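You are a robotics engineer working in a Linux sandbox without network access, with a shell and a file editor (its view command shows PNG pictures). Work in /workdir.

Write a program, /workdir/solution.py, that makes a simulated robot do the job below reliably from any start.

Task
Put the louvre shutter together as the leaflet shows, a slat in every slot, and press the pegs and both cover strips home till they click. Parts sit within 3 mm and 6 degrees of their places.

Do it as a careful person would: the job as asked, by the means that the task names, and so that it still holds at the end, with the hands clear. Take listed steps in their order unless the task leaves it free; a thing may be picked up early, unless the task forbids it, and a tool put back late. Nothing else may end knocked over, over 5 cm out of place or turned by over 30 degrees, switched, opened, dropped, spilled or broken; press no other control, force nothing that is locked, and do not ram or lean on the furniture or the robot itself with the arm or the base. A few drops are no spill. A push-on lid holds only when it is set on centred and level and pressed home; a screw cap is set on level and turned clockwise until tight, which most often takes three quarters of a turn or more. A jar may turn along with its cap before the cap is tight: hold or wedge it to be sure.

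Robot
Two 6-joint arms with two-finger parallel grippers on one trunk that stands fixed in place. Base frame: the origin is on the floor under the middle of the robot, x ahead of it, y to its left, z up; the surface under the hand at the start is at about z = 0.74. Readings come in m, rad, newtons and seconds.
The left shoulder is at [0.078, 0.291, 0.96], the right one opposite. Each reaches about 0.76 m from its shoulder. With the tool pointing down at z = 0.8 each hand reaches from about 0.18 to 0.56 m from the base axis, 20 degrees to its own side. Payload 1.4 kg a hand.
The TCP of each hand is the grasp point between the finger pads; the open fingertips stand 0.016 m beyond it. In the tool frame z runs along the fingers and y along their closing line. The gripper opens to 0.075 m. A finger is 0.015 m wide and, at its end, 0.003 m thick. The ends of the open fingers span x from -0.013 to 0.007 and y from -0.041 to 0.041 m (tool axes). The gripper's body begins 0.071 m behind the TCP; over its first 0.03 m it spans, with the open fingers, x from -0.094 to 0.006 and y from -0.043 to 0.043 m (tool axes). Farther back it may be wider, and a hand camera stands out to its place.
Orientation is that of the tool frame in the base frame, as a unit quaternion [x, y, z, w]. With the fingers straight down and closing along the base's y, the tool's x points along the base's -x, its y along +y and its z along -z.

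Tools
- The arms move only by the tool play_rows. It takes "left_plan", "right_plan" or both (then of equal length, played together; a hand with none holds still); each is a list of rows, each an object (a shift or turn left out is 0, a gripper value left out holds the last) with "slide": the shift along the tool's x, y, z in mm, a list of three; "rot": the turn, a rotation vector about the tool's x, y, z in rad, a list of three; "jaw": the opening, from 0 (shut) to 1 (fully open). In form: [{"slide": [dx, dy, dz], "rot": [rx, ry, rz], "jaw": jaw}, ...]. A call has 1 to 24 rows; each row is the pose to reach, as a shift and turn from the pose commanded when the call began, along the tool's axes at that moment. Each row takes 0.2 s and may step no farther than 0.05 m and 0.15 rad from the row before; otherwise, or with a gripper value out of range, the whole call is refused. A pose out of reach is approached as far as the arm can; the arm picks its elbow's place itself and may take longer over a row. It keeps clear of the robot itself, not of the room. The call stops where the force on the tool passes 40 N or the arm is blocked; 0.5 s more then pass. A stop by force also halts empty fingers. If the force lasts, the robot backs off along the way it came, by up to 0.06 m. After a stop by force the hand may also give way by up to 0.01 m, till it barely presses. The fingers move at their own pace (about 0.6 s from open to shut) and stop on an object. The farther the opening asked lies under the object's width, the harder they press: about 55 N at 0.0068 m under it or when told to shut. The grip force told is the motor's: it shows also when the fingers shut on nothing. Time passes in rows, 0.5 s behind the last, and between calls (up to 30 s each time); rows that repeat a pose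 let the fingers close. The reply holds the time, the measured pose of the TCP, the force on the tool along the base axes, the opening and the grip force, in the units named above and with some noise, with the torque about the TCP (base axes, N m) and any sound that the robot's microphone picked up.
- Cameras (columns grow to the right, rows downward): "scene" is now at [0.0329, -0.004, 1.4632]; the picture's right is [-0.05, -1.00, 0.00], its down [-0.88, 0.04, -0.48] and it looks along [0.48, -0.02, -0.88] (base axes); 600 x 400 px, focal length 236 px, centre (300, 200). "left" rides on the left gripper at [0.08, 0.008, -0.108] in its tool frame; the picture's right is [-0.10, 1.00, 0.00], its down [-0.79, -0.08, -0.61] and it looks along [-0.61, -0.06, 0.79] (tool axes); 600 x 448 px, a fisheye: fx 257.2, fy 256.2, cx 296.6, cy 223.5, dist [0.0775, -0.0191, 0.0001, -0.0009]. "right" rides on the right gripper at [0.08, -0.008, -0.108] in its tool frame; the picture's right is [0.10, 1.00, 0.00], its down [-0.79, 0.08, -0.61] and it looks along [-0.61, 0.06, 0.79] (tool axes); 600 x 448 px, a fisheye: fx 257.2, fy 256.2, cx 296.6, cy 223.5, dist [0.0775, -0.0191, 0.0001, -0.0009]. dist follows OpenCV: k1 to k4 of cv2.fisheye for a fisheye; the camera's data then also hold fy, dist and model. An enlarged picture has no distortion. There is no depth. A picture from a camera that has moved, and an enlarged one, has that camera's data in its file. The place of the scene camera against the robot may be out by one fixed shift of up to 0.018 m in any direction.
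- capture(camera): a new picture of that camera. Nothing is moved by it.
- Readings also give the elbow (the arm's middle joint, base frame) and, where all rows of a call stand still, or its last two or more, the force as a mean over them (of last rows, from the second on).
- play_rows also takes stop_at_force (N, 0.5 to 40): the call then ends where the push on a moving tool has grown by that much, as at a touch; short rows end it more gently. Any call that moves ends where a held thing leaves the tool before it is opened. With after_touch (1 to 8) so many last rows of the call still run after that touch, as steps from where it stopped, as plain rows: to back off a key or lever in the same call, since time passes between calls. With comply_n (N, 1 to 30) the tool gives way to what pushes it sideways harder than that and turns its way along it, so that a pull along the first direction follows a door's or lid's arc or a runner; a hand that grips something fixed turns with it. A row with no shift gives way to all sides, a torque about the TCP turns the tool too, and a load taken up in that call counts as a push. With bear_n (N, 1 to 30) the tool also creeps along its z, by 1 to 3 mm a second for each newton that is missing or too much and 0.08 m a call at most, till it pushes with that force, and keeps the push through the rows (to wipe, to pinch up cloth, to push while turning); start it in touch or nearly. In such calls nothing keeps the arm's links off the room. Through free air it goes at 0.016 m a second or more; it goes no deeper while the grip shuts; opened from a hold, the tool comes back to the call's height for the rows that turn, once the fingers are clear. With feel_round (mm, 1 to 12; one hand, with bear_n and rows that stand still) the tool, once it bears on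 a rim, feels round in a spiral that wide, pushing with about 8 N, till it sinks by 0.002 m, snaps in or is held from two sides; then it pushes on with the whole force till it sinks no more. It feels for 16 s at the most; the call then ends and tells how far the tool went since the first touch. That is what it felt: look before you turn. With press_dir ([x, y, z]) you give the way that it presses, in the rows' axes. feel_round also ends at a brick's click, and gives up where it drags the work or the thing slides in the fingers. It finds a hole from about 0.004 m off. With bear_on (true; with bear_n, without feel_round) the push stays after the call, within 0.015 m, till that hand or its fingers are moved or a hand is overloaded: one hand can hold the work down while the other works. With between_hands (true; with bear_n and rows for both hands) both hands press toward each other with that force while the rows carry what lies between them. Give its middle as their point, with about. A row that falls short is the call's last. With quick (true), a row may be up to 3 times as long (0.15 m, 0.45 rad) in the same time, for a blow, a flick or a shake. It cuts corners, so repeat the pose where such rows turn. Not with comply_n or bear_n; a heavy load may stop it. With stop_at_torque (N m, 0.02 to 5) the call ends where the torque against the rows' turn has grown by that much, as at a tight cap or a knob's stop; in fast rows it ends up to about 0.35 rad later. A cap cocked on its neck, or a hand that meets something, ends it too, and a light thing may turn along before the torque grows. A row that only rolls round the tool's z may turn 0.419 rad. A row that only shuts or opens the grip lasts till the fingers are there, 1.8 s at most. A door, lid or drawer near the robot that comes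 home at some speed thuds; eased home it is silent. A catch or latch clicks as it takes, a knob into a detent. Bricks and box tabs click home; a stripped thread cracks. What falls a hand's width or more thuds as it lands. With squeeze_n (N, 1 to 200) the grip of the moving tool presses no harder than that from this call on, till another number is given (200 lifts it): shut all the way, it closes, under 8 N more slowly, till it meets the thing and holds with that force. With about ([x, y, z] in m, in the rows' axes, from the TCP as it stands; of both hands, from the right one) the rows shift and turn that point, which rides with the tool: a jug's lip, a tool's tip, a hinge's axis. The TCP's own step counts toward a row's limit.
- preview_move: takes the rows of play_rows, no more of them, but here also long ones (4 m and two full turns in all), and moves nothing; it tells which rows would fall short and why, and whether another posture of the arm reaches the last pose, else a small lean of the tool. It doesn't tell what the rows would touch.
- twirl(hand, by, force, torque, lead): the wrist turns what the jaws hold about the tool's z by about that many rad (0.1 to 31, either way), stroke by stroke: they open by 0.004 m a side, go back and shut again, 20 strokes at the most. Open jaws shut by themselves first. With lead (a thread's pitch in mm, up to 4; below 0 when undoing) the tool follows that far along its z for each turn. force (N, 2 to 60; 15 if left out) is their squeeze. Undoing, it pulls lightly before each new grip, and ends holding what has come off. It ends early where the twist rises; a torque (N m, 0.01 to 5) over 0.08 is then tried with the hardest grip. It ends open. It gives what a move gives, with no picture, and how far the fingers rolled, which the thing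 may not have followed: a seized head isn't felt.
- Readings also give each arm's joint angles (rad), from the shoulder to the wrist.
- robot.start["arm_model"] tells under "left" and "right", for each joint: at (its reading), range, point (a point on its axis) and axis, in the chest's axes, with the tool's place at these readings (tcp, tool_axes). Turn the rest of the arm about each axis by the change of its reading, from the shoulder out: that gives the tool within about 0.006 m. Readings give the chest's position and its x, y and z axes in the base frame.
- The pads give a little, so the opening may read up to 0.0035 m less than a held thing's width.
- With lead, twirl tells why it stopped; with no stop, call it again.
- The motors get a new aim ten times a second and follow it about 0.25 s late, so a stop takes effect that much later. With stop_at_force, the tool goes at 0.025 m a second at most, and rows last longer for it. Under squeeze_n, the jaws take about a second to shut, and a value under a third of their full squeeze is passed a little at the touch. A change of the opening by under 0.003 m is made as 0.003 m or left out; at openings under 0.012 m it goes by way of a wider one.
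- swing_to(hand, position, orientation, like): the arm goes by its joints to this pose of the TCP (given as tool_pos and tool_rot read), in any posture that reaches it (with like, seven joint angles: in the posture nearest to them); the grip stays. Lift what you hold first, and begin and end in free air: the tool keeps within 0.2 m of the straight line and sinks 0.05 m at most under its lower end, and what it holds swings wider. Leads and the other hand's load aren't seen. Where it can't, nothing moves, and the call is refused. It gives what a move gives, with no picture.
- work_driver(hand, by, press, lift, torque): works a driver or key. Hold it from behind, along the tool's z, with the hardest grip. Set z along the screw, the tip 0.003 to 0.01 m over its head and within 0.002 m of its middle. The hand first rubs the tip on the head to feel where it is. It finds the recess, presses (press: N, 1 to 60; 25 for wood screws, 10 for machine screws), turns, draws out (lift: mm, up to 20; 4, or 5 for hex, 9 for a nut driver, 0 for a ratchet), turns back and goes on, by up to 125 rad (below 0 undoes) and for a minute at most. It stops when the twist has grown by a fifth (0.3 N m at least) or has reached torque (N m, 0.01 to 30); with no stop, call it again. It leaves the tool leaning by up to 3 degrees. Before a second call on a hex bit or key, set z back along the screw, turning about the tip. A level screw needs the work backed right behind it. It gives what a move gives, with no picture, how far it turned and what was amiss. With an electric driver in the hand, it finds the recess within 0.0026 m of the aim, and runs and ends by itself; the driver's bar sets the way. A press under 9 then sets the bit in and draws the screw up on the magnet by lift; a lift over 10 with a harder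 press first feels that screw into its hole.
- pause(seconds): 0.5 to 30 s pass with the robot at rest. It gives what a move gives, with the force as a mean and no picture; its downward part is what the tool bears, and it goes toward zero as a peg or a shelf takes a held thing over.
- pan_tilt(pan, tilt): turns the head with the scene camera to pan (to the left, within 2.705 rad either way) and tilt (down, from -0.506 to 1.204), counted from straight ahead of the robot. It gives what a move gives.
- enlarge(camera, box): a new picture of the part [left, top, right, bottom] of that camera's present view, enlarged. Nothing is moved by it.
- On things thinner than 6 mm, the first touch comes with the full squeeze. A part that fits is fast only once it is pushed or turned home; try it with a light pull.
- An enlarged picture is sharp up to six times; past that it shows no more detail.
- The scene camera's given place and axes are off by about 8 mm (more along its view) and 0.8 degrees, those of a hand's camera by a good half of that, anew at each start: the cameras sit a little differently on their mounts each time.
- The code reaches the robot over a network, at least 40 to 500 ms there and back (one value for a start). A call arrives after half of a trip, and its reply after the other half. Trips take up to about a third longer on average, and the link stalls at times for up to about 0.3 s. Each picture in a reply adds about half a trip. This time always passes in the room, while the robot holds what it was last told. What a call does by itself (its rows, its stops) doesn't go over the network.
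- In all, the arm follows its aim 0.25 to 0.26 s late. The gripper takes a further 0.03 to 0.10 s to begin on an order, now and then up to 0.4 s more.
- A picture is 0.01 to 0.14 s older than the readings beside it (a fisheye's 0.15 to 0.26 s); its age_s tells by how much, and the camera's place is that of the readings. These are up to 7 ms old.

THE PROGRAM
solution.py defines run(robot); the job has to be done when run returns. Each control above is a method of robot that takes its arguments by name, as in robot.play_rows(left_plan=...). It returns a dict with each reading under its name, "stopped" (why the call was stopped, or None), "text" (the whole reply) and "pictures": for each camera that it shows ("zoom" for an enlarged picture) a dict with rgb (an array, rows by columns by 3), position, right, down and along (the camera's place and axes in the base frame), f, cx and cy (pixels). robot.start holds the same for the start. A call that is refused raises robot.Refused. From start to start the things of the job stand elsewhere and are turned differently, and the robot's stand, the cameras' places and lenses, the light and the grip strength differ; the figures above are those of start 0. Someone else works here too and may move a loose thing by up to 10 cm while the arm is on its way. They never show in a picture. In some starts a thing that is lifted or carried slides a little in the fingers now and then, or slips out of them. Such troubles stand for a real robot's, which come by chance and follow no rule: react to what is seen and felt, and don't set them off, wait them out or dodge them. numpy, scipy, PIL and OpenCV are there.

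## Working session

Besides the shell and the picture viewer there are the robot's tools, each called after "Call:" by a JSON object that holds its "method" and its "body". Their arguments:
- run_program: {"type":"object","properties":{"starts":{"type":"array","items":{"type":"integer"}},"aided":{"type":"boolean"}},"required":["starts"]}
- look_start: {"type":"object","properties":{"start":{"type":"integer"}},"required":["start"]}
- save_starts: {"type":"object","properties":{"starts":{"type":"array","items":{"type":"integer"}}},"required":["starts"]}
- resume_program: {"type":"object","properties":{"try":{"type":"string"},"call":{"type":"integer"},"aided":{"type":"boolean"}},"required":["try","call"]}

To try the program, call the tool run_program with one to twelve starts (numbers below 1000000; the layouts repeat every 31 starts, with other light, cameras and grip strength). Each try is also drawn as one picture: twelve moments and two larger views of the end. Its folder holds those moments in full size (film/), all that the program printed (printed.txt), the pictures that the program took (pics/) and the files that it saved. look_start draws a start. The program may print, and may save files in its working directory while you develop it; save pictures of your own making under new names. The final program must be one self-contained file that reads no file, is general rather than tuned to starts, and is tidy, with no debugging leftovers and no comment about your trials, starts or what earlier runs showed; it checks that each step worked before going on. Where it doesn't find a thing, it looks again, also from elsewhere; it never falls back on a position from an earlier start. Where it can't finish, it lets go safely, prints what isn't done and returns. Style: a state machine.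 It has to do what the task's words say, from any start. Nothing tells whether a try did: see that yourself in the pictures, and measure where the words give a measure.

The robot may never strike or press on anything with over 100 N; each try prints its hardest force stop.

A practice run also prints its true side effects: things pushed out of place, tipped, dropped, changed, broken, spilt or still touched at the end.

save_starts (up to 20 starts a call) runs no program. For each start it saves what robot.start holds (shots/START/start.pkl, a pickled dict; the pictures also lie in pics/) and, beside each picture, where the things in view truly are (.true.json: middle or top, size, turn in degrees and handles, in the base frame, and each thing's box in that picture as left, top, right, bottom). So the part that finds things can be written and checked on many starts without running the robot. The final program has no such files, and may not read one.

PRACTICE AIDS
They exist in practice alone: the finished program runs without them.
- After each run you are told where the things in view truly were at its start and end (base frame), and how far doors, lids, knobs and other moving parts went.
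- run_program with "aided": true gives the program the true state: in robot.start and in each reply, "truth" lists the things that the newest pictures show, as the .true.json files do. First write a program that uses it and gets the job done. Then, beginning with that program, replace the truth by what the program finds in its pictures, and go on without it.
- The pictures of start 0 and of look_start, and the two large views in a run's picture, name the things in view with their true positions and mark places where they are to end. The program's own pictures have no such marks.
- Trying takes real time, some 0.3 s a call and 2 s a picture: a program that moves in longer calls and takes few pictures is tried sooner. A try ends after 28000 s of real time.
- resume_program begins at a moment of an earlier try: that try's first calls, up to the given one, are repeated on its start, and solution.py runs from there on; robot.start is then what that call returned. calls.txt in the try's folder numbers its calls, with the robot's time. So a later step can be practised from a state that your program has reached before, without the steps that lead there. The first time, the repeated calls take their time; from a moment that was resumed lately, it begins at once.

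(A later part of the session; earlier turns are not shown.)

```bash
cd /workdir; cat src/c_vision.py src/d_search.py
```

```text
# ---------------------------------------------------------------- the belief

class Belief:
    """A joint Gaussian over the errors of all its members (arms, cameras, parts)."""

    def __init__(self):
        self.cov, self.members = np.zeros((0, 0)), []

    def enrol(self, member, sigma):
        member.at = slice(len(self.cov), len(self.cov) + len(sigma))
        self.cov = np.pad(self.cov, (0, len(sigma)))
        self.members.append(member)
        self.widen(member.at, sigma)

    def widen(self, at, sigma, keep=1.0):
        """Keeps a share of what is known of some errors and adds new doubt to them."""
        keep = np.broadcast_to(keep, len(sigma))
        self.cov[at] *= keep[:, None]
        self.cov[:, at] *= keep
        self.cov[at, at] += np.diag(np.square(sigma))

    def update(self, H, residual):
        """A Kalman update with measurements of unit variance."""
        gain = np.linalg.solve(H @ self.cov @ H.T + np.eye(len(H)), H @ self.cov).T
        error = gain @ residual
        self.cov = self.cov - gain @ H @ self.cov
        self.cov = (self.cov + self.cov.T) / 2
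        for member in self.members:
            member.correct(error[member.at])


class Body:
    """Something rigid, with an uncertain pose on its parent (None: the room)."""

    def __init__(self, belief, T, sigma, parent=None, shape=None, name=''):
        self.belief, self.T, self.parent, self.shape, self.name = belief, T.copy(), parent, shape, name
        belief.enrol(self, sigma)

    def world(self):
        return self.T if self.parent is None else self.parent.world() @ self.T

    def jacobian(self):
        J = np.zeros((6, len(self.belief.cov))) if self.parent is None else self.parent.jacobian()
        J[:, self.at] += adjoint(self.world())
        return J

    def correct(self, error):
        self.T = self.T @ from_twist(error)

    def put(self, parent, T, sigma):
        self.parent, self.T = parent, T.copy()
        self.belief.widen(self.at, sigma, 0.0)

    def doubt(self, sigma):
        self.belief.widen(self.at, sigma)

    def rides_on(self, other):
        return self.parent is other or (isinstance(self.parent, Body) and self.parent.rides_on(other))


def on_plane(distance, angle):
    """The doubt about something that lies flat."""
    return np.array([distance, distance, 0.1 * MM, 0.001, 0.001, angle])


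class ArmModel:
    """Where a tool truly is, given the joint readings.

    The errors are the arm's seat, joint offsets, sag under gravity and slack that changes as it moves.
    """
    SEAT, OFFSET, SAG, SLACK = (slice(6 * i, 6 * i + 6) for i in range(4))
    SLACK_SIGMA = np.array([2.0, 1.0, 1.0, 2.5, 2.5, 2.5]) * MM

    def __init__(self, belief, side, q):
        self.belief, self.side, self.error = belief, side, np.zeros(24)
        self.error[self.SAG] = np.array([0, 0.7, 1.5, 3.5, 0.5, 0]) * MM
        sigma = np.r_[15, 15, 10, 12, 12, 15, 15, 15, 20, 35, 25, 25, 0, 0.6, 1, 3, 3, 0] * MM
        belief.enrol(self, np.r_[sigma, self.SLACK_SIGMA])
        self.q = q
        self.read(q)

    def read(self, q):
        keep = np.exp(-np.abs(q - self.q) / np.array([0.02, 0.2, 0.2, 0.15, 0.1, 0.1]))
        self.error[self.SLACK] *= keep
        self.belief.widen(slice(self.at.stop - 6, self.at.stop), self.SLACK_SIGMA * np.sqrt(1 - keep ** 2), keep)
        self.q, self.load = q, gravity_torques(self.side, chain(self.side, q))
        self.correct(0.0)

    def seat(self):
        return shift(*arm_base(self.side)) @ from_twist(self.error[self.SEAT]) @ shift(*-arm_base(self.side))

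    def bias(self, load):
        return self.error[self.OFFSET] + self.error[self.SAG] * load + self.error[self.SLACK]

    def correct(self, error):
        self.error += error
        self.links = self.seat() @ np.array(chain(self.side, self.q + self.bias(self.load)))

    def world(self):
        return self.links[-1]

    def jacobian(self):
        J, joints = np.zeros((6, len(self.belief.cov))), joint_twists(self.side, self.links)
        J[:, self.at] = np.c_[adjoint(shift(*arm_base(self.side))), joints, joints * self.load, joints]
        return J

    def pose_at(self, q):
        return self.seat() @ forward(self.side, q + self.bias(self.load))

    def rough_joints(self, T):
        """The readings that go with true tool poses (..., 4, 4), with the sag as it is now."""
        return inverse(self.side, inv(self.seat()) @ T) - self.bias(self.load)

    def joints_for(self, T):
        q = inverse(self.side, inv(self.seat()) @ T)
        if np.isnan(q).any():
            raise Setback('a pose is out of reach')
        return q - self.bias(gravity_torques(self.side, chain(self.side, q - self.bias(self.load))))


# ---------------------------------------------------------------- pictures

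def camera_pose(picture):
    U, _, V = np.linalg.svd(np.c_[picture['right'], picture['down'], picture['along']])
    return pose(U @ V, picture['position'])


def sample(image, pixels):
    pixels = np.asarray(pixels, np.float32)
    return cv2.remap(image, pixels[..., 0], pixels[..., 1], cv2.INTER_LINEAR, borderMode=cv2.BORDER_REPLICATE)


class View:
    """A picture and the camera that took it."""

    def __init__(self, picture, camera):
        self.camera, self.rgb = camera, np.float32(picture['rgb'])
        self.size = np.array(self.rgb.shape[1::-1])
        self.focal = np.array([picture['f'], picture.get('fy', picture['f'])])
        self.centre = np.array([picture['cx'], picture['cy']]) - 0.5
        self.dist = picture['dist'] if picture.get('model') == 'fisheye' else None
        self.level = max(np.percentile(self.rgb[::4, ::4, 1], 70), 40) / 120

    def lens(self, points):
        """Pixels of points given in the camera's axes."""
        if self.dist is None:
            return self.centre + self.focal * points[..., :2] / np.maximum(points[..., 2:], MM)
        radius = norm(points[..., :2])
        angle = np.arctan2(radius, points[..., 2])
        bent = angle * np.polyval(np.r_[self.dist[::-1], 1], angle ** 2)
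        return self.centre + self.focal * points[..., :2] * (bent / np.maximum(radius, 1e-9))[..., None]

    def project(self, points):
        return self.lens(apply(inv(self.camera.world()), points))

    def shows(self, pixels, margin=4):
        inside = ((pixels > margin) & (pixels < self.size - 1 - margin)).all(-1)
        return inside if self.dist is None else inside & (norm(pixels - self.centre) < 1.08 * self.focal[0])

    def channel(self, colour, blur):
        return cv2.GaussianBlur(self.rgb @ colour / np.float32(self.level), (0, 0), blur)


def first_hit(eye, rays, shape, T, grow=0.0):
    """How far rays go till they enter a shape; infinite where they miss it."""
    eye, rays = apply(inv(T), eye), rays @ T[:3, :3]
    nearest = np.full(len(rays), np.inf)
    for planes in shape.pieces:
        slope = rays @ planes[:, :3].T
        reach = (grow - planes[:, 3] - planes[:, :3] @ eye) / np.where(np.abs(slope) < 1e-9, 1e-9, slope)
        enter = np.where(slope <= -1e-9, reach, -np.inf).max(1)
        leave = np.where(slope > -1e-9, reach, np.inf).min(1)
        nearest = np.where((enter < leave) & (enter > 0), np.minimum(nearest, enter), nearest)
    return nearest


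class Fit:
    """The pose of a body that lays its edges on those of a picture."""
    FLOOR = np.array([0.15, 0.15, 0.15, 1.5, 1.5, 1.5]) * MM
    CONTRAST = 6.0

    def __init__(self, view, body, others):
        self.view, self.body = view, body
        self.start = inv(view.camera.world()) @ body.world()
        self.H = adjoint(inv(body.world())) @ (body.jacobian() - view.camera.jacobian())
        self.cov = self.H @ body.belief.cov @ self.H.T + np.diag(self.FLOOR ** 2) / 100
        self.others = [(shape, inv(body.world()) @ T, grow, alike) for shape, T, grow, alike in others]
        self.image = view.channel(body.shape.colour, 0.6)
        self.offset, self.info, self.score, self.count = np.zeros(6), np.zeros((6, 6)), 0.0, 0
        self.edges = self.visible_edges(self.offset)

    def visible_edges(self, offset):
        shape, T = self.body.shape, self.start @ from_twist(offset)
        eye, up = inv(T)[:3, 3], self.body.world()[2, :3]
        place, _, _, face, beyond = shape.edges.transpose(1, 0, 2)
        rays = unit(place - eye)
        outline = (rays * beyond).sum(1) > 0.0
        lit = ((face - beyond) @ up > 0.6) & (self.body.name not in ('peg', 'strip'))
        seen = apply(T, place)
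        edges = shape.edges[((rays * face).sum(1) < -0.02) & (outline | lit) & (seen[:, 2] > 0)
                            & self.view.shows(self.view.lens(seen))]
        place, tangent, inward = edges[:, :3].transpose(1, 0, 2)
        rays, distance = unit(place - eye), norm(place - eye)
        outward = unit(np.cross(rays, tangent))
        outward *= -np.sign((outward * inward).sum(1))[:, None]
        past = unit(rays + outward * 2 / self.view.focal[0])
        keep = first_hit(eye, rays, shape, np.eye(4)) > distance - 2 * MM
        for other, U, grow, alike in self.others:
            keep &= first_hit(eye, rays, other, U, grow) > distance + grow
            if alike:
                keep &= np.isinf(first_hit(eye, past, other, U))
        return edges[keep]

    def project(self, offset):
        """Pixels of the edge points, their normals toward the face, and their change with the offset."""
        T = self.start @ from_twist(offset)
        place, tangent, inward = self.edges[:, :3].transpose(1, 0, 2)
        pixels = self.view.lens(apply(T, place))
        G = np.stack([self.view.lens(apply(T, place + 1e-5 * e)) - pixels for e in np.eye(3)], -1) / 1e-5
        normals = unit(np.einsum('nij,nj->ni', G, tangent)) @ [[0, 1], [-1, 0]]
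        normals *= np.sign(np.einsum('ni,nij,nj->n', normals, G, inward))[:, None]
        return pixels, normals, np.concatenate([G, np.cross(place[:, None], G)], -1)

    def guesses(self, count=3):
        """Likely offsets, from scoring many draws on ever sharper pictures."""
        pixels, normals, J = (a[::len(self.edges) // 150 + 1] for a in self.project(np.zeros(6)))
        values, vectors = np.linalg.eigh(self.cov)
        root = vectors * np.sqrt(np.maximum(values, 0))
        moves = (J @ root).reshape(-1, 6)
        values, vectors = np.linalg.eigh(moves.T @ moves / len(pixels))
        root, moves, spread = root @ vectors, moves @ vectors, np.sqrt(np.maximum(values, 1e-9))
        if spread.max() < 1.2:
            return [np.zeros(6)]
        random = np.random.default_rng(0)
        best, jitter = np.zeros((1, 6)), np.full(6, 1.4)
        for blur in np.geomspace(max(spread.max() / 5, 1.5), 1.2, 4):
            image = self.view.channel(self.body.shape.colour, blur)
            slopes = np.dstack(np.gradient(image)[::-1]) * np.float32(blur * 2.5 / 25)
            draws = np.vstack([best, best[np.arange(2500) % len(best)] + random.normal(size=(2500, 6)) * jitter])
            seen = sample(slopes, pixels + (draws @ moves.T).reshape(len(draws), -1, 2))
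            merit = np.tanh((seen * normals).sum(-1)).mean(1) - 0.004 * (draws ** 2).sum(1)
            draws, best = draws[np.argsort(-merit)[:600]], []
            while len(draws) and len(best) < 12:
                best.append(draws[0])
                draws = draws[norm((draws - draws[0]) * spread) > 1.5 * blur]
            best, jitter = np.array(best), np.minimum(0.8 * blur / spread, 0.8)
        return list(best[:count] @ root.T)

    def measure(self, pixels, normals, reach):
        """How far along the normals the picture's edges lie, and how strong they are."""
        steps = np.arange(-reach - 1.5, reach + 1.51, 0.5)
        line = pixels[:, None] + steps[:, None] * normals[:, None]
        along = normals[:, None] @ [[0, 1], [-1, 0]]
        profile = sum(sample(self.image, line + k * along) for k in (-1, 0, 1)) / 3
        slope, steps, rows = profile[:, 4:] - profile[:, :-4], steps[2:-2], np.arange(len(pixels))
        peak = (slope[:, 1:-1] >= slope[:, :-2]) & (slope[:, 1:-1] > slope[:, 2:])
        j = 1 + np.argmax(peak * slope[:, 1:-1] * np.exp(-0.5 * (steps[1:-1] / reach) ** 2), 1)
        a, b, c = slope[rows, j - 1], slope[rows, j], slope[rows, j + 1]
        where = steps[j] + 0.25 * np.clip((a - c) / np.minimum(a - 2 * b + c, -1e-6), -2, 2)
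        return where, np.where(peak[rows, j - 1] & (b > self.CONTRAST), b, 0.0)

    def refine(self, offset):
        prior = np.linalg.inv(self.cov)
        self.edges = self.visible_edges(offset)
        if len(self.edges) < 8:
            return 0.0, offset, np.zeros((6, 6)), np.zeros(6), self.edges
        coarse = max(1.0, 0.3 * MM * self.view.focal[0] / norm(self.start[:3, 3]))
        for reach in np.array([4, 3, 2, 2]) * coarse:
            pixels, normals, J = self.project(offset)
            J = np.einsum('ni,nij->nj', normals, J)
            where, strength = self.measure(pixels, normals, reach)
            target = where + J @ offset
            for _ in range(3):
                miss = target - J @ offset
                weight = np.minimum(strength / 20, 1) / (1 + (2.5 * miss / reach) ** 2) ** 2 * (3 / reach) ** 2
                info, pull = J.T @ (J * weight[:, None]), J.T @ (weight * target)
                offset = np.linalg.solve(info + prior, pull)
        agree = (strength > 0) * np.exp(-0.5 * ((target - J @ offset) / (0.8 * coarse)) ** 2)
        return agree.mean() - 0.002 * offset @ prior @ offset, offset, info, pull, self.edges

    def solve(self):
        if len(self.edges) >= 8:
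            results = [self.refine(guess) for guess in self.guesses()]
            self.score, self.offset, self.info, self.pull, self.edges = max(results, key=lambda r: r[0])
            self.count = len(self.edges)
        return self

    def accept(self):
        """Tells the belief what was seen, allowing for small errors that all edge points share."""
        soften = np.linalg.inv(np.eye(6) + self.info * self.FLOOR ** 2)
        info, pull = soften @ self.info, soften @ self.pull
        values, vectors = np.linalg.eigh((info + info.T) / 2)
        root, vectors = np.sqrt(values[values > 1]), vectors[:, values > 1]
        self.body.belief.update((vectors * root).T @ self.H, vectors.T @ pull / root)


# ---------------------------------------------------------------- finding things on the bench

CELL = 2 * MM
GRID_ORIGIN, GRID_SIZE = np.array([0.1, -0.7]), (420, 650)
GRID = GRID_ORIGIN + CELL * np.dstack(np.meshgrid(*map(np.arange, GRID_SIZE)))


def top_view(views, z):
    """The pictures laid on the level plane at height z; columns run along x and rows along y."""
    points = np.dstack([GRID, np.full(GRID.shape[:2], z)])
    image, best = np.zeros(points.shape, np.float32), np.zeros(GRID.shape[:2])
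    for view in views:
        pixels = view.project(points)
        merit = np.minimum(pixels, view.size - 1 - pixels).min(-1) * view.focal[0] ** 2
        image[merit > best] = sample(view.rgb, pixels)[merit > best]
        best = np.maximum(best, merit)
    return image / np.float32(views[0].level)


def cells(points):
    """Rows and columns of the grid under points."""
    index = np.clip(np.nan_to_num((points[..., :2] - GRID_ORIGIN) / CELL + 0.5), 0, np.array(GRID_SIZE) - 1).astype(int)
    return index[..., 1], index[..., 0]


def outline(points):
    """The convex outline of points, as a polygon on the grid."""
    return cv2.convexHull(np.int32(np.round((points[:, :2] - GRID_ORIGIN) / CELL)))


def disc(radius):
    size = 2 * round(radius / CELL) + 1
    return cv2.getStructuringElement(cv2.MORPH_ELLIPSE, (size, size))


def woodiness(image):
    """Above 0 for wood, below 0 for the green that covers most of a top view's middle."""
    tint = (image[..., 0] - image[..., 1]) / (image[..., 0] + image[..., 1] + 20)
    middle = (np.abs(GRID - (0.5, -0.12)) < (0.13, 0.25)).all(-1)
    return tint - np.percentile(tint[middle], 30) - 0.055


def find_bars(image, colour, length, width, count, row=(0,)):
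    """The best places (merit, x, y, yaw) in a top view for a wooden rectangle, or for a row of them side by side."""
    side = int(np.hypot(*GRID_SIZE))
    value, wood = image @ np.float32(colour), np.clip(woodiness(image) * 30, -1, 1)
    layers = np.dstack([cv2.Sobel(value, -1, 1, 0) / 80, cv2.Sobel(value, -1, 0, 1) / 80, wood])
    long, wide = round(length / CELL), max(1, round(width / CELL))
    found = []
    for yaw in np.linspace(0, np.pi, round(0.6 * long) + 10, endpoint=False):
        back = np.c_[rot((0, 0, yaw))[:2, :2], np.zeros(2)]
        back[:, 2] = np.array(GRID_SIZE) / 2 - back[:, :2] @ (side / 2, side / 2)
        turned = cv2.warpAffine(cv2.transform(layers, rot((0, 0, -yaw))), back, (side, side),
                                flags=cv2.INTER_LINEAR | cv2.WARP_INVERSE_MAP)
        along, across, wood = cv2.split(np.clip(turned, -1, 1))
        along, across = cv2.blur(along, (1, wide)), cv2.blur(across, (long, 1))
        merit = 3 * cv2.blur(wood, (long, wide)) - 3
        for sign in (1, -1):
            merit += np.roll(cv2.dilate(sign * across, np.ones((3, 1))), sign * wide // 2, 0)
            merit += 0.7 * np.roll(cv2.dilate(sign * along, np.ones((1, 5))), sign * long // 2, 1)
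        merit = cv2.GaussianBlur(sum(np.roll(merit, -round(y / CELL), 0) for y in row) / len(row) / 3.4, (0, 0), 0.8)
        for v, u in np.argwhere((merit > 0.4) & (merit >= cv2.dilate(merit, np.ones((9, 9))))):
            found.append((merit[v, u], *(GRID_ORIGIN + CELL * (back @ (u, v, 1))), yaw))
    found, best = np.array(sorted(found, reverse=True)).reshape(-1, 4), []
    while len(found) and len(best) < count:
        best.append(found[0])
        local = (found[:, 1:3] - found[0, 1:3]) @ rot((0, 0, found[0, 3]))[:2, :2]
        found = found[(np.abs(local[:, 0]) > length / 2) | (np.abs(local[:, 1]) > max(0.8 * width, 18 * MM))]
    return best


class Bench:
    """A map of the bench without the kit: its free top, and what stands on it or beside it."""
    WALL_GAP = 25 * MM

    def __init__(self, views, known):
        image = cv2.GaussianBlur(top_view(views, TABLE), (0, 0), 0.8)
        green = np.uint8((woodiness(image) < 0) & (image[..., 1] > 1.15 * image[..., 2]))
        green = cv2.morphologyEx(cv2.morphologyEx(green, cv2.MORPH_CLOSE, disc(4 * MM)), cv2.MORPH_OPEN, disc(4 * MM))
        x, y = GRID[..., 0], GRID[..., 1]
        rows = np.abs(y[:, 0] + 0.05) < 0.3
        self.front = np.percentile(np.where(green, x, 9).min(1)[rows], 30)
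        columns = (x[0] > self.front + 0.02) & (x[0] < 0.9)
        self.left_edge = np.percentile(np.where(green, y, -9).max(0)[columns], 75)
        eye, hidden = views[0].camera.world()[:3, 3], np.zeros_like(green)
        for points in known:
            cv2.fillConvexPoly(hidden, outline(eye + (points - eye) * ((TABLE - eye[2]) / (points - eye)[:, 2:])), 1)
        on_top = (x > self.front) & (y < self.left_edge)
        other = np.uint8(on_top & ((green | cv2.dilate(hidden, disc(6 * MM))) == 0))
        other = cv2.morphologyEx(other, cv2.MORPH_OPEN, disc(6 * MM))
        tall = cv2.dilate(cv2.morphologyEx(other, cv2.MORPH_OPEN, disc(0.05)), disc(0.03)) & other
        tall = (tall > 0) & (x > 0.55) | (y > self.left_edge + self.WALL_GAP)
        self.to_low, self.to_tall, self.room = (CELL * cv2.distanceTransform(np.uint8(~taken), cv2.DIST_L2, 5)
                                                for taken in (other > 0, tall, (other > 0) | ~on_top))
```

```bash
cd /workdir; cat src/f_cell.py src/g_survey.py
```

```text
# ---------------------------------------------------------------- the robot and what it sees

class Part(Body):
    """A part of the kit or a stand; `seat` is its place in the shutter once it has been put there."""

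    def __init__(self, belief, name, shape, grasps=None):
        super().__init__(belief, np.eye(4), np.zeros(6), None, shape, name)
        self.grasps, self.found, self.seat, self.origin = grasps, False, None, None
        self.weight = 8 * shape.half.prod() * 5000

    def known(self):
        return self.found and (not isinstance(self.parent, Part) or self.parent.known())

    def place(self, parent, T, sigma):
        """Sets its pose in the room, and lets it ride on a parent from now on."""
        self.put(parent, T if parent is None else inv(parent.world()) @ T, sigma)


class Seat:
    """A place in the shutter: a pose on a host stile, the way in, and how far the part goes along it."""

    def __init__(self, name, host, local, way, depth, mouths=()):
        self.name, self.host, self.local, self.way, self.depth = name, host, local, np.array(way), depth * MM
        self.mouths, self.part, self.done = np.array(mouths), None, False

    def direction(self):
        return self.host.world()[:3, :3] @ self.way

    def outside(self, distance):
        """The shift, in the seat's own axes, of a part that still has that far to go."""
        return shift(*-distance * self.way @ self.local[:3, :3])


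class Kit:
    """The parts, the stands that they come in, and the seats in the order of the leaflet."""

    def __init__(self, belief):
        def parts(count, name, shape, grasps, *details):
            grasps = grasps(shape, *details)
            return [Part(belief, name, shape, grasps) for _ in range(count)]

        places = (0, -30, 30, -60, 60, -90, 90, -120, 120)
        self.stiles = [parts(1, 'stile', stile_shape(side), bar_grasps, places, False)[0] for side in (1, -1)]
        self.rails = parts(2, 'rail', rail_shape(), bar_grasps, (0, -20, 20, -40, 40), True)
        self.pegs = parts(4, 'peg', peg_shape(), peg_grasps)
        self.slats = parts(9, 'slat', slat_shape(), slat_grasps)
        self.strips = parts(2, 'strip', strip_shape(), strip_grasps)
        self.holder = Part(belief, 'peg holder', stand_shape((68, 20, 11), solid=True))
        self.rack = Part(belief, 'slat rack', stand_shape((52, 160, 12)))
        self.trestle = Part(belief, 'strip rack', stand_shape((56, 46, 8)))
        self.stock(self.holder, self.pegs, (32, 0, 0), 14.5, (0.4, 0.4, 0.3, 15, 15, 0))
        self.stock(self.rack, self.slats, (0, 33, 0), 16, (1.5, 0.5, 0.2, 20, 2, 8))
        self.stock(self.trestle, self.strips, (0, 57, 0), 13, (1.5, 1.5, 1, 2, 2, 10))
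        self.bars = self.stiles + self.rails
        self.parts = self.bars + self.pegs + self.slats + self.strips + [self.holder, self.rack, self.trestle]
        first, second = self.stiles
        across, slant = turn(z=np.pi / 2), turn(y=SLOT_SLANT)
        self.seats = [Seat('stile', first, np.eye(4), -EZ, 0)]
        ends = (RAIL_X, -RAIL_X)
        self.seats += [Seat('rail', first, shift(x, -STILE_Y) @ across, EY, 26, [(x, 0, 0)]) for x in ends]
        self.seats += [Seat('stile', first, shift(y=-2 * STILE_Y), EY, 26, [(x, -2 * STILE_Y, 0) for x in ends])]
        self.seats += [Seat('peg', stile, shift(x, side * (PEG_Y - STILE_Y), 4.5 * MM), -EZ, 32)
                       for x in ends for stile, side in ((first, 1), (second, -1))]
        self.seats += [Seat('slat', first, shift(x, -STILE_Y, 16 * MM) @ slant @ shift(z=-19.33 * MM) @ across,
                            -slant[:3, 2], 38) for x in SLOT_X]
        self.seats += [Seat('strip', stile, shift(0, side * (PIN_Y - STILE_Y), 21 * MM), -EZ, 10)
                       for stile, side in ((first, 1), (second, -1))]
        self.frame_seats = self.seats[:4]

    @staticmethod
    def stock(stand, parts, pitch, height, sigma):
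        """Sets parts in a row on their stand; the measures are in mm and mrad."""
        for k, part in enumerate(parts):
            place = np.array(pitch) * (k - (len(parts) - 1) / 2) + height * EZ
            part.put(stand, shift(*place * MM), np.array(sigma) * MM)
            part.found = True

    def carried_by(self, parent):
        return [part for part in self.parts if part.parent is parent]

    def planned(self, seat):
        """A seat's pose on the first stile, in a true frame."""
        return seat.local if seat.host is self.stiles[0] else self.seats[3].local @ seat.local

    def suiting(self, seat):
        if seat.name == 'stile':
            return [self.stiles[seat is not self.seats[0]]]
        return [part for part in self.parts if part.name == seat.name]

    def layout(self, *without):
        return {part: part.world() for part in self.parts if part.known() and part not in without}


class Cell:
    """The link to the robot, with the belief about its arms, its cameras and the parts."""

    def __init__(self, robot):
        self.robot, self.belief, self.clicks = robot, Belief(), 0
        self.left, self.right = self.hands = [Hand(self, name) for name in SIDE]
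        self.kit = Kit(self.belief)
        self.head = self.overview = None

    def other(self, hand):
        return self.left if hand is self.right else self.right

    def call(self, control, **arguments):
        reply = getattr(self.robot, control)(**arguments)
        self.clicks += reply['text'].count('click')
        for hand in self.hands:
            hand.read(reply)
        return reply

    def picture(self, camera, box=None):
        if box is None:
            return self.robot.capture(camera=camera)['pictures'][camera]
        return self.robot.enlarge(camera=camera, box=[int(v) for v in box])['pictures']['zoom']

    def hand_view(self, hand, points=None):
        """The whole picture of a hand's camera, or one enlarged round some points."""
        box = None
        if points is not None:
            pixels = hand.view.project(points)
            span = np.clip(np.ptp(pixels, axis=0).max(), 120, 320)
            low = np.clip((pixels.min(0) + pixels.max(0) - span) / 2, 0, hand.view.size - span)
            box = np.r_[low, low + span]
        picture = self.picture(hand.name, box)
        q = inverse(hand.side, camera_pose(picture) @ inv(hand.mount))
        if np.abs(q - hand.arm.q).max() < 0.02:
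            hand.arm.read(q)
        return View(picture, hand.camera)

    def scene_view(self, points=None):
        """The whole scene picture, or one enlarged round some points."""
        if points is None:
            picture = self.picture('scene')
            if self.head is None:
                mount = Body(self.belief, flat(*picture['position'], 0), np.array([0, 0, 12, 14, 14, 0]) * MM)
                self.head = Body(self.belief, inv(mount.T) @ camera_pose(picture), np.zeros(6), mount)
            self.overview = View(picture, self.head)
            return self.overview
        pixels, size = self.overview.project(points), self.overview.size
        span = size * np.clip((np.ptp(pixels, axis=0) / size).max(), 1 / 6, 1)
        low = np.clip((pixels.min(0) + pixels.max(0) - span) / 2, 0, size - span)
        return View(self.picture('scene', np.r_[low, low + span]), self.head)

    def fit(self, view, body):
        pale = ('stile', 'rail', 'strip')
        others = [(part.shape, T, -0.3 * MM, body.name in pale and part.name in pale + ('slat',))
                  for part, T in self.kit.layout(body).items()]
        for hand in self.hands:
            own = view.camera is hand.camera
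            others += [(shape, T, 0.7 * MM if own else 6 * MM, False) for shape, T in hand.solids()]
        return Fit(view, body, others).solve()

    def see(self, view, body, least=0.55):
        """Looks for a body near where it is believed to be; tells whether it is there, or None if it is hidden."""
        fit = self.fit(view, body)
        SEEN.append(f'{body.name}:{fit.score:.2f}/{fit.count}/{norm(fit.offset[:3]) * 1e3:.1f}')  #dbg
        if fit.score >= least:
            fit.accept()
        return fit.score >= least or (None if fit.count < 30 else False)

    def find_fingers(self, hand):
        """Finds how the hand's camera sits, from the outline of the open fingers."""
        jaws = Body(self.belief, np.eye(4), np.zeros(6), hand.arm, open_jaws_shape())
        fit = Fit(self.hand_view(hand, apply(hand.tool(), 1.15 * jaws.shape.edges[:, 0])), jaws, []).solve()
        if fit.score > 0.4:
            fit.accept()
        return fit.score > 0.4


# ---------------------------------------------------------------- the survey with the scene camera

BAR_Z = TABLE + 16 * MM
ROUGH = on_plane(4 * MM, 0.03)


class Survey:
    """Confirms the parts that are known and searches the bench for the others."""

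    def __init__(self, cell):
        self.cell, self.kit = cell, cell.kit
        overview = cell.scene_view()
        self.tiles = [cell.scene_view([(x, y, BAR_Z) for x in (0.2, 0.86) for y in span])
                      for span in ((-0.1, 0.52), (-0.64, -0.02))]
        self.views = self.tiles + [overview]
        self.confirm()
        self.find_stiles()
        self.find_rails()
        self.find_holder()
        self.find_row(self.kit.rack, (0, 1, 0))
        self.find_row(self.kit.trestle, LIGHT_ON_DARK)
        self.bench = Bench(self.views, [apply(T, block(part.shape.half)) for part, T in self.kit.layout().items()])

    def view_of(self, part):
        points = apply(part.world(), block(part.shape.half))
        return max(self.tiles, key=lambda view: view.shows(view.project(points)).mean())

    def close_view(self, part):
        return self.cell.scene_view(apply(part.world(), block(part.shape.half + 15 * MM)))

    def see(self, part, least=0.5):
        """Looks for a part, or for a stand by the parts in it."""
        if part.shape.pieces:
            return self.cell.see(self.view_of(part), part, least)
        parts = self.kit.carried_by(part)
        if parts and np.mean([self.cell.fit(self.view_of(p), p).score for p in parts[::3] + parts[-1:]]) < least - 0.05:
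            return False
        for p in parts:
            self.cell.see(self.view_of(p), p, least - 0.1)
        return True

    def confirm(self):
        for part in self.kit.carried_by(None):
            if part.found:
                part.doubt(on_plane(2 * MM, 0.01))
                part.found = self.see(part)

    def rectangles(self, z, colour, half, count, **more):
        """Poses of likely tops of things at height z that are not part of a bar that is known."""
        known = [(T, part.shape.half) for part, T in self.kit.layout().items() if part in self.kit.bars]
        found = find_bars(top_view(self.views, z), colour, 2 * half[0], 2 * half[1], count, **more)
        return [flat(x, y, z, yaw) for _, x, y, yaw in found
                if all(box_distance(np.array([x, y, BAR_Z]), *box) > 0 for box in known)]

    def best_of(self, part, poses, least):
        """Puts a part at the pose that fits the picture best."""
        fits = []
        for T in poses:
            part.place(None, T, ROUGH)
            fits.append((self.cell.fit(self.view_of(part), part).score, T))
            if fits[-1][0] > 0.85:
                break
        score, T = max(fits, key=lambda fit: fit[0], default=(0, part.world()))
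        part.place(None, T, ROUGH)
        part.found = score > least and self.see(part, least)
        return part.found

    def end_notch(self, view, T, side):
        """How much more the top is marked at the last slot's notch than at the other end."""
        patch = np.array([(x, -side * y, 16) for x in np.linspace(-3, 3, 5) for y in (12, 14, 16)]) * MM
        marks = []
        for x in (SLOT_X[-1], -SLOT_X[-1]):
            notch, face = (sample(view.rgb[..., 1], view.project(apply(T, patch + (x, side * y, 0)))[None])
                           for y in (0, 20 * MM))
            marks.append(np.abs(notch / np.median(face) - 1).mean())
        return marks[0] - marks[1]

    def find_stiles(self):
        """The two stiles are mirror images; they differ in the end at which the last slot comes out."""
        missing = [stile for stile in self.kit.stiles if not stile.found]
        for T in self.rectangles(BAR_Z + 16 * MM, LIGHT_ON_DARK, missing[0].shape.half, 5) if missing else ():
            probe, side = missing[0], 1 if missing[0] is self.kit.stiles[0] else -1
            fits = []
            for flip in (np.eye(4), HALF_TURN):
                probe.place(None, T @ shift(z=-16 * MM) @ flip, ROUGH)
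                fits.append((self.cell.fit(self.view_of(probe), probe).score, probe.world()))
            if self.best_of(probe, [max(fits, key=lambda fit: fit[0])[1]], 0.55):
                view = self.close_view(probe)
                self.cell.see(view, probe)
                if self.end_notch(view, probe.world(), side) < 0:
                    probe.found = False
                    if len(missing) == 1 or not self.best_of(missing[1], [probe.world() @ HALF_TURN], 0.55):
                        continue
                missing = [stile for stile in missing if not stile.found]
            if not missing:
                break

    def find_rails(self):
        missing = [rail for rail in self.kit.rails if not rail.found]
        poses = self.rectangles(BAR_Z + 16 * MM, LIGHT_ON_DARK, (0.06, 0.018), 14) if missing else []
        for rail in missing:
            if self.best_of(rail, [T @ shift(z=-16 * MM) for T in poses], 0.6):
                poses = [T for T in poses if norm((T - rail.world())[:2, 3]) > 30 * MM]

    def find_holder(self):
        """The holder is told from other blocks by the pegs that stand in it."""
        holder, pegs = self.kit.holder, self.kit.carried_by(self.kit.holder)
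        if holder.found:
            return
        poses = self.rectangles(TABLE + 22 * MM, holder.shape.colour, holder.shape.half, 12)
        for T, flip in itertools.product(poses, (np.eye(4), HALF_TURN)[:1 + (0 < len(pegs) < 4)]):
            holder.place(None, T @ shift(z=-11 * MM) @ flip, ROUGH)
            holder.found = True
            if self.cell.fit(self.view_of(holder), holder).score > 0.45:
                view = self.close_view(holder)
                if self.cell.see(view, holder) and self.standing(view, pegs):
                    return
            holder.found = False

    def standing(self, view, pegs):
        return not pegs or np.mean([self.cell.fit(view, peg).score for peg in pegs]) > 0.4

    def find_row(self, stand, colour):
        """Finds a rack by the parts that lie side by side in it."""
        parts = self.kit.carried_by(stand)
        if stand.found or not parts:
            return
        offsets, half = np.array([part.T[1, 3] for part in parts]), parts[0].shape.half
        top = parts[0].T[2, 3] + half[2]
        for side in (1, -1):
            for T in self.rectangles(TABLE + stand.shape.half[2] + top, colour, half, 3, row=side * offsets):
                stand.place(None, T @ shift(z=-top) @ turn(z=np.pi * (side < 0)), on_plane(2.5 * MM, 0.015))
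                stand.found = True
                stand.found = self.see(stand)
                if stand.found:
                    return
```

```bash
cd /workdir; cat src/h_plan.py
```

```text
# ---------------------------------------------------------------- planning

TRUNK = [(shift(0.03, 0, 0.818), np.array([0.14, 0.38, 0.048]))] + [
    (shift(0.06, 0.3 * side, 0.9), np.array([0.065, 0.065, 0.05])) for side in (-1, 1)]
LOW_THINGS = TABLE + 50 * MM
FRAME_BOX = shift(y=-STILE_Y - 15 * MM), np.array([160, 118, 16]) * MM
SHUT = 0.0


def lattice(xs, ys, yaws):
    return np.array([flat(x, y, BAR_Z, yaw) for x, y, yaw in itertools.product(xs, ys, yaws)])


def spread(poses, points):
    """Points (P, 3) placed by many poses (N, 4, 4)."""
    return points @ poses[:, :3, :3].transpose(0, 2, 1) + poses[:, None, :3, 3]


def raised(q, rise, fold=0.0):
    """Joint angles with the upper arm swung back, the elbow folded, and the tool's lean kept."""
    higher = q + rise * np.array([0, -1, fold, 1 - fold, 0, 0])
    return np.clip(higher, np.minimum(q, JOINT_MIN + 0.08), np.maximum(q, JOINT_MAX - 0.08))


class Move:
    """A hand takes a part with one of its grasps and brings it to a pose, which may be that of a seat."""

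    def __init__(self, cost, hand, part, grasp, turns, target, seat):
        self.cost, self.hand, self.part, self.target, self.seat = cost, hand, part, target, seat
        grasps = part.grasps
        self.taken, self.held, self.opening, self.roll = (a[grasp] for a in (grasps.taken, grasps.held,
                                                                             grasps.opening, grasps.roll))
        self.first_turn, self.last_turn = grasps.turns[list(turns)]


class Planner:
    """Rates poses by the room that the joints and the hand have there, and chooses moves by that.

    A layout maps parts to their poses.
    """

    def __init__(self, cell, bench):
        self.cell, self.kit, self.bench = cell, cell.kit, bench
        self.buffers = lattice(np.arange(bench.front + 0.02, 0.62, 0.025), np.arange(-0.5, 0.2, 0.025),
                               np.arange(24) * np.pi / 12)

    def gaps(self, points, layout, avoid=None):
        """How far points are from everything on and round the bench, and from some spheres."""
        at, z = cells(points), points[..., 2]
        gap = np.minimum(np.hypot(self.bench.to_low[at], np.maximum(z - LOW_THINGS, 0)), self.bench.to_tall[at])
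        gap = np.minimum(gap, z - TABLE)
        for T, half in TRUNK + [(T, part.shape.half) for part, T in layout.items()]:
            gap = np.minimum(gap, box_distance(points, T, half))
        if avoid is not None:
            gap = np.minimum(gap, (norm(points[..., None, :] - avoid[0]) - avoid[1]).min(-1))
        return gap

    def clearance(self, hand, T, q, opening, layout, touched=(), avoid=None):
        """The least gap round an arm at N poses; its fingers may be at the touched parts."""
        centres, radii = hand.spheres(T, q, opening)
        gap = self.gaps(centres, {part: U for part, U in layout.items() if part not in touched}, avoid) - radii
        body = radii > 2 * MM
        for part in set(touched) & set(layout):
            gap[:, body] = np.minimum(gap[:, body], box_distance(centres[:, body], layout[part], part.shape.half)
                                      - radii[body] + 4 * MM)
        return gap.min(-1)

    def route(self, hand, goal):
        """The lowest way through joint angles to a goal that keeps clear of everything."""
        start, layout, part = hand.arm.q, self.kit.layout(hand.held), hand.held
        avoid, best = self.cell.other(hand).bulk(), []
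        for rise, fold in ((0, 0), (0.15, 0), (0.3, 0.3), (0.5, 0.6), (0.7, 1.2)):
            stops = [raised(start, rise, fold), raised(goal, rise, fold), goal][0 if rise else 2:]
            q = np.vstack([np.linspace(a, b, 12) for a, b in zip([start] + stops, stops)])
            T = np.array([hand.arm.pose_at(angles) for angles in q])
            gap = self.clearance(hand, T, q, hand.width, layout, avoid=avoid)
            if part:
                gap = np.minimum(gap, self.gaps(spread(T @ part.T, part.shape.hull()), layout, avoid).min(-1))
            ends = np.minimum(norm(T[:, :3, 3] - T[0, :3, 3]) / 5 + min(gap[0], 0),
                              norm(T[:, :3, 3] - T[-1, :3, 3]) / 5 + min(gap[-1], 0))
            best.append(((gap - np.minimum(ends, 22 * MM)).min(), stops))
            if best[-1][0] >= 0:
                break
        print('route', np.round([b[0] for b in best], 3)) if best[-1][0] < 0 else None  #dbg
        return max(best, key=lambda route: route[0])[1]

    def rate(self, hand, T, away, least, layout=None, opening=SHUT, **more):
        """The cost of tool poses (..., 4, 4), each with a second pose that the tool also has to reach."""
        q = hand.arm.rough_joints(T)
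        room = np.minimum(leeway(q), leeway(hand.arm.rough_joints(away)) + 0.03)
        cost = np.where(room > least, 0.15 / np.maximum(room, least), np.inf)
        fine = np.isfinite(cost)
        if layout is not None and fine.any():
            gap = self.clearance(hand, T[fine], q[fine], np.broadcast_to(opening, fine.shape)[fine], layout, **more)
            cost[fine] += np.where(gap > 0, 3 * MM / (np.abs(gap) + 2 * MM), np.inf)
        return cost

    def taking(self, hand, part, T, layout=None):
        """Costs (..., turns, grasps) of taking a part at poses (..., 4, 4)."""
        grasps = part.grasps
        tools = T[..., None, None, :, :] @ grasps.turns[:, None] @ grasps.taken
        return grasps.cost + self.rate(hand, tools, shift(z=30 * MM) @ tools, 0.1, layout, grasps.opening,
                                       touched=[part])

    def placing(self, hand, part, T, seat=None, layout=None, held=None):
        """Costs (..., turns, grasps) of bringing a part to poses (..., 4, 4) on the bench or in a seat."""
        grasps, free = part.grasps, seat is None or not seat.depth
        held = grasps.held if held is None else held
        tools = T[..., None, None, :, :] @ grasps.turns[:, None] @ held
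        away = shift(z=30 * MM) @ T if free else T @ seat.outside(seat.depth + 10 * MM)
        away = away[..., None, None, :, :] @ grasps.turns[:, None] @ held
        touched = [] if part in self.kit.bars else [p for p in layout or () if p.seat]
        cost = self.rate(hand, tools, away, 0.11 if free else 0.13, layout, 2 * part.shape.half[1] + 12 * MM,
                         touched=touched)
        if seat in self.kit.frame_seats[1:3]:
            ready = seat.local @ seat.outside(seat.depth) @ grasps.turns[:, None] @ held
            cost += 1.5 * (1 - hand.would_see(ready, seat.mouths))
        return cost

    def transfer(self, part, layout, target, seat=None):
        """The best move of a part to a pose, if there is one."""
        rest, moves = {p: T for p, T in layout.items() if p is not part}, []
        if part in self.kit.bars and self.crowding(part, target, seat, rest):
            return None
        for hand in self.cell.hands:
            first = self.taking(hand, part, layout[part], layout)
            if np.isfinite(first).any():
                last = self.placing(hand, part, target, seat, rest)
                cost = first.min(0) + last.min(0)
                k = cost.argmin()
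                moves.append(Move(cost[k], hand, part, k, (first[:, k].argmin(), last[:, k].argmin()), target, seat))
        for move in moves if seat in self.kit.frame_seats[1:] else ():
            if np.isfinite(move.cost):
                bulks = [move.hand.bulk(target @ seat.outside(out) @ move.last_turn @ move.held)
                         for out in (0, seat.depth)]
                move.cost += min(self.bracing(self.cell.other(move.hand), seat, rest, bulks)[0], 4) - 1
        return cheapest(moves)

    def fingering(self, hand, T, spots, costs, layout, avoid=None, watched=None):
        """The cost and the pose of shut fingers on the best of some spots (N, 4, 4) of a part at pose T."""
        leans = np.array([0, -0.25, -0.5, 0.2])
        local = spots[:, None, None] @ [[turn(z=yaw) @ tip_grasp(0, 0, pitch) for pitch in leans]
                                        for yaw in np.arange(16) * np.pi / 8]
        cost = self.rate(hand, T @ local, shift(z=30 * MM) @ T @ local, 0.13, layout,
                         touched=[part for part in layout if part.seat], avoid=avoid)
        cost += costs[:, None, None] + 3 * leans ** 2
        if watched is not None:
            cost += 0.6 * (1 - hand.would_see(local, watched))
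        return cost.min(), local.reshape(-1, 4, 4)[cost.argmin()]

    def bracing(self, hand, seat, layout, bulks):
        """Where a hand can hold the first stile down while the other, with those bulks, fills a seat."""
        xs = np.array([-115, -85, -55, -25, 0, 25, 55, 85, 115]) * MM
        toward = np.sign(seat.local[0, 3])
        xs = xs[xs * toward > -60 * MM]
        avoid = np.vstack([bulk[0] for bulk in bulks]), np.concatenate([bulk[1] for bulk in bulks])
        return self.fingering(hand, layout[seat.host], np.array([shift(x, 5 * MM, 16 * MM) for x in xs]),
                              (6 if toward else 12) * np.abs(xs - 0.05 * toward), layout, avoid, seat.mouths)

    def crowding(self, part, target, seat, layout):
        """The loose bars that lie where a bar is to go, or in its way there."""
        poses = [target, target @ seat.outside(seat.depth + 8 * MM)] if seat else [target]
        points = spread(np.array(poses), part.shape.rim())
        return [p for p in self.kit.bars if p in layout and not p.seat
                and box_distance(points, layout[p], p.shape.half).min() < 8 * MM]

    def floor_room(self, points, layout):
        """How far flat things, given as points (N, P, 3), are from all else and from the bench's edge."""
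        gap = self.bench.room[cells(points)].min(-1)
        for part, T in layout.items():
            near = gap > 0
            gap[near] = np.minimum(gap[near], box_distance(points[near], T, part.shape.half).min(-1))
        return gap

    def set_aside(self, part, layout, site):
        """The best move of a bar to a free spot from which it can later be brought to its seat."""
        seat = next(seat for seat in self.kit.frame_seats if part in self.kit.suiting(seat) and not seat.part)
        rest = {p: T for p, T in layout.items() if p is not part}
        points = spread(self.buffers, part.shape.rim())
        room = np.minimum(self.floor_room(points, rest),
                          box_distance(points, site @ FRAME_BOX[0], FRAME_BOX[1]).min(-1))
        spots, room = self.buffers[room > 14 * MM], room[room > 14 * MM]
        if seat is self.kit.frame_seats[-1] and all(rail.seat for rail in self.kit.rails):
            on_rails = [site @ shift(0, y * MM, 32 * MM) for y in (-55, -80, -105)]
            spots, room = np.concatenate([spots, on_rails]), np.r_[room, [14 * MM] * 3]
        there = onward = np.inf
        for hand in self.cell.hands:
            first = self.taking(hand, part, layout[part], layout).min(0)
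            last = self.placing(hand, part, site @ seat.local, seat).min(0)
            there = np.minimum(there, self.spot_costs(hand, part, spots, part.grasps.held, first))
            onward = np.minimum(onward, self.spot_costs(hand, part, spots, part.grasps.taken, last + part.grasps.cost))
        cost, moves = there + np.minimum(onward, 12) + 0.015 / room, []
        for k in np.argsort(cost)[:8]:
            move = self.transfer(part, layout, spots[k]) if np.isfinite(cost[k]) else None
            if move:
                move.cost += min(onward[k], 12) + 0.015 / room[k]
                moves.append(move)
        return cheapest(moves)

    def spot_costs(self, hand, part, spots, tools, costs):
        """For many spots, the cost of the best of the few cheapest grasps, by reach alone."""
        few = np.argsort(costs + np.abs(part.grasps.roll))[:60]
        poses = spots[:, None, None] @ part.grasps.turns[:, None] @ tools[few]
        return (self.rate(hand, poses, shift(z=30 * MM) @ poses, 0.13) + costs[few]).min((1, 2))

    def delivery(self, layout, site, seat):
        target = site @ self.kit.planned(seat)
        return cheapest([self.transfer(part, layout, target, seat) for part in self.kit.suiting(seat)
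                         if part in layout and not part.seat])

    def next_move(self, layout, site, seat):
        """The move that fills a seat, or else one that clears the way for it or brings its bar nearer."""
        move = self.delivery(layout, site, seat)
        if seat not in self.kit.frame_seats or (move and move.cost < 6):
            return move
        loose = [part for part in self.kit.bars if part in layout and not part.seat]
        wanted = [part for part in loose if part in self.kit.suiting(seat)]
        crowd = self.crowding(self.kit.suiting(seat)[0], site @ seat.local, seat, layout)
        inside = [part for part in loose if part not in wanted and box_distance(
            apply(layout[part], part.shape.rim()), site @ FRAME_BOX[0], FRAME_BOX[1]).min() < 10 * MM]
        groups = [wanted] if move else [[p for p in crowd if [p] != wanted], wanted, inside, loose]
        for group, progress in zip(groups, (not move, False, True, False)):
            options = []
            for option in filter(None, (self.set_aside(part, layout, site) for part in group)):
                after = self.delivery({**layout, option.part: option.target}, site, seat)
                if (after and (not move or option.cost + 1 < move.cost)) or progress:
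                    options.append(option)
            if options:
                return cheapest(options)
        return move

    def rehearse(self, layout, site):
        """The cost of building the shutter at a site."""
        layout, cost, seats = dict(layout), 0.0, list(self.kit.seats)
        for _ in range(len(seats) + 6):
            move = seats and self.next_move(layout, site, seats[0])
            if not move:
                break
            layout[move.part], cost = move.target, cost + move.cost + 0.5
            if move.seat:
                move.seat.part, move.part.seat = move.part, seats.pop(0)
        for seat in self.kit.seats:
            if seat.part:
                seat.part.seat = seat.part = None
        return cost + (100 + 5 * len(seats) if seats else 0)

    def site_costs(self, sites, layout):
        """By reach alone, the cost of the outermost seats of each kind at many sites."""
        total = np.zeros(len(sites))
        for number in (16, 8, 18, 17, 4, 5, 6, 7, 0, 1, 2, 3):
            seat, fine = self.kit.seats[number], np.isfinite(total)
            part, cost = self.kit.suiting(seat)[0], np.full(fine.sum(), np.inf)
            for hand in self.cell.hands:
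                first = part.grasps.cost
                if part not in self.kit.bars:
                    first = np.min([self.taking(hand, p, layout[p]).min(0) for p in self.kit.suiting(seat)], 0)
                few = np.isfinite(first) & ((part.grasps.roll == 0) | (part not in self.kit.bars))
                if few.any():
                    last = self.placing(hand, part, sites[fine] @ self.kit.planned(seat), seat,
                                        held=part.grasps.held[few])
                    cost = np.minimum(cost, (last + first[few]).min((1, 2)))
            total[fine] += cost
        return total

    def choose_site(self):
        """The pose of the first stile at which the whole shutter is easiest to build."""
        layout = self.kit.layout()
        sites = lattice(np.arange(self.bench.front + 0.09, 0.6, 0.015), np.arange(-0.3, 0.2, 0.015),
                        np.arange(36) * np.pi / 18) @ shift(y=STILE_Y)
        area = np.array([(x, y, 0) for x in np.linspace(-155, 155, 12) for y in np.linspace(-200, 18, 9)]) * MM
        room = self.floor_room(spread(sites, area), {p: T for p, T in layout.items() if p not in self.kit.bars})
        sites, room = sites[room > 10 * MM], room[room > 10 * MM]
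        cost, tried = self.site_costs(sites, layout) + 0.03 / room, []
        while np.isfinite(cost).any() and (len(tried) < 5 or (len(tried) < 12 and min(tried)[0] > 100)):
            k = cost.argmin()
            tried.append((cost[k] + self.rehearse(layout, sites[k]), k))
            print('site', np.round((sites[k] @ shift(y=-STILE_Y))[:2, 3], 3), round(np.degrees(yaw_of(sites[k]))), round(room[k], 3), round(cost[k], 1), round(tried[-1][0], 1))  #dbg
            cost[norm((sites - sites[k]).reshape(-1, 16) * np.tile((0.1, 0.1, 0, 1), 4)) < 0.045] = np.inf
        if not tried:
            raise Setback('there is no room for the shutter')
        return sites[min(tried)[1]]


def cheapest(moves):
    return min((move for move in moves if move and np.isfinite(move.cost)), key=lambda move: move.cost, default=None)
```

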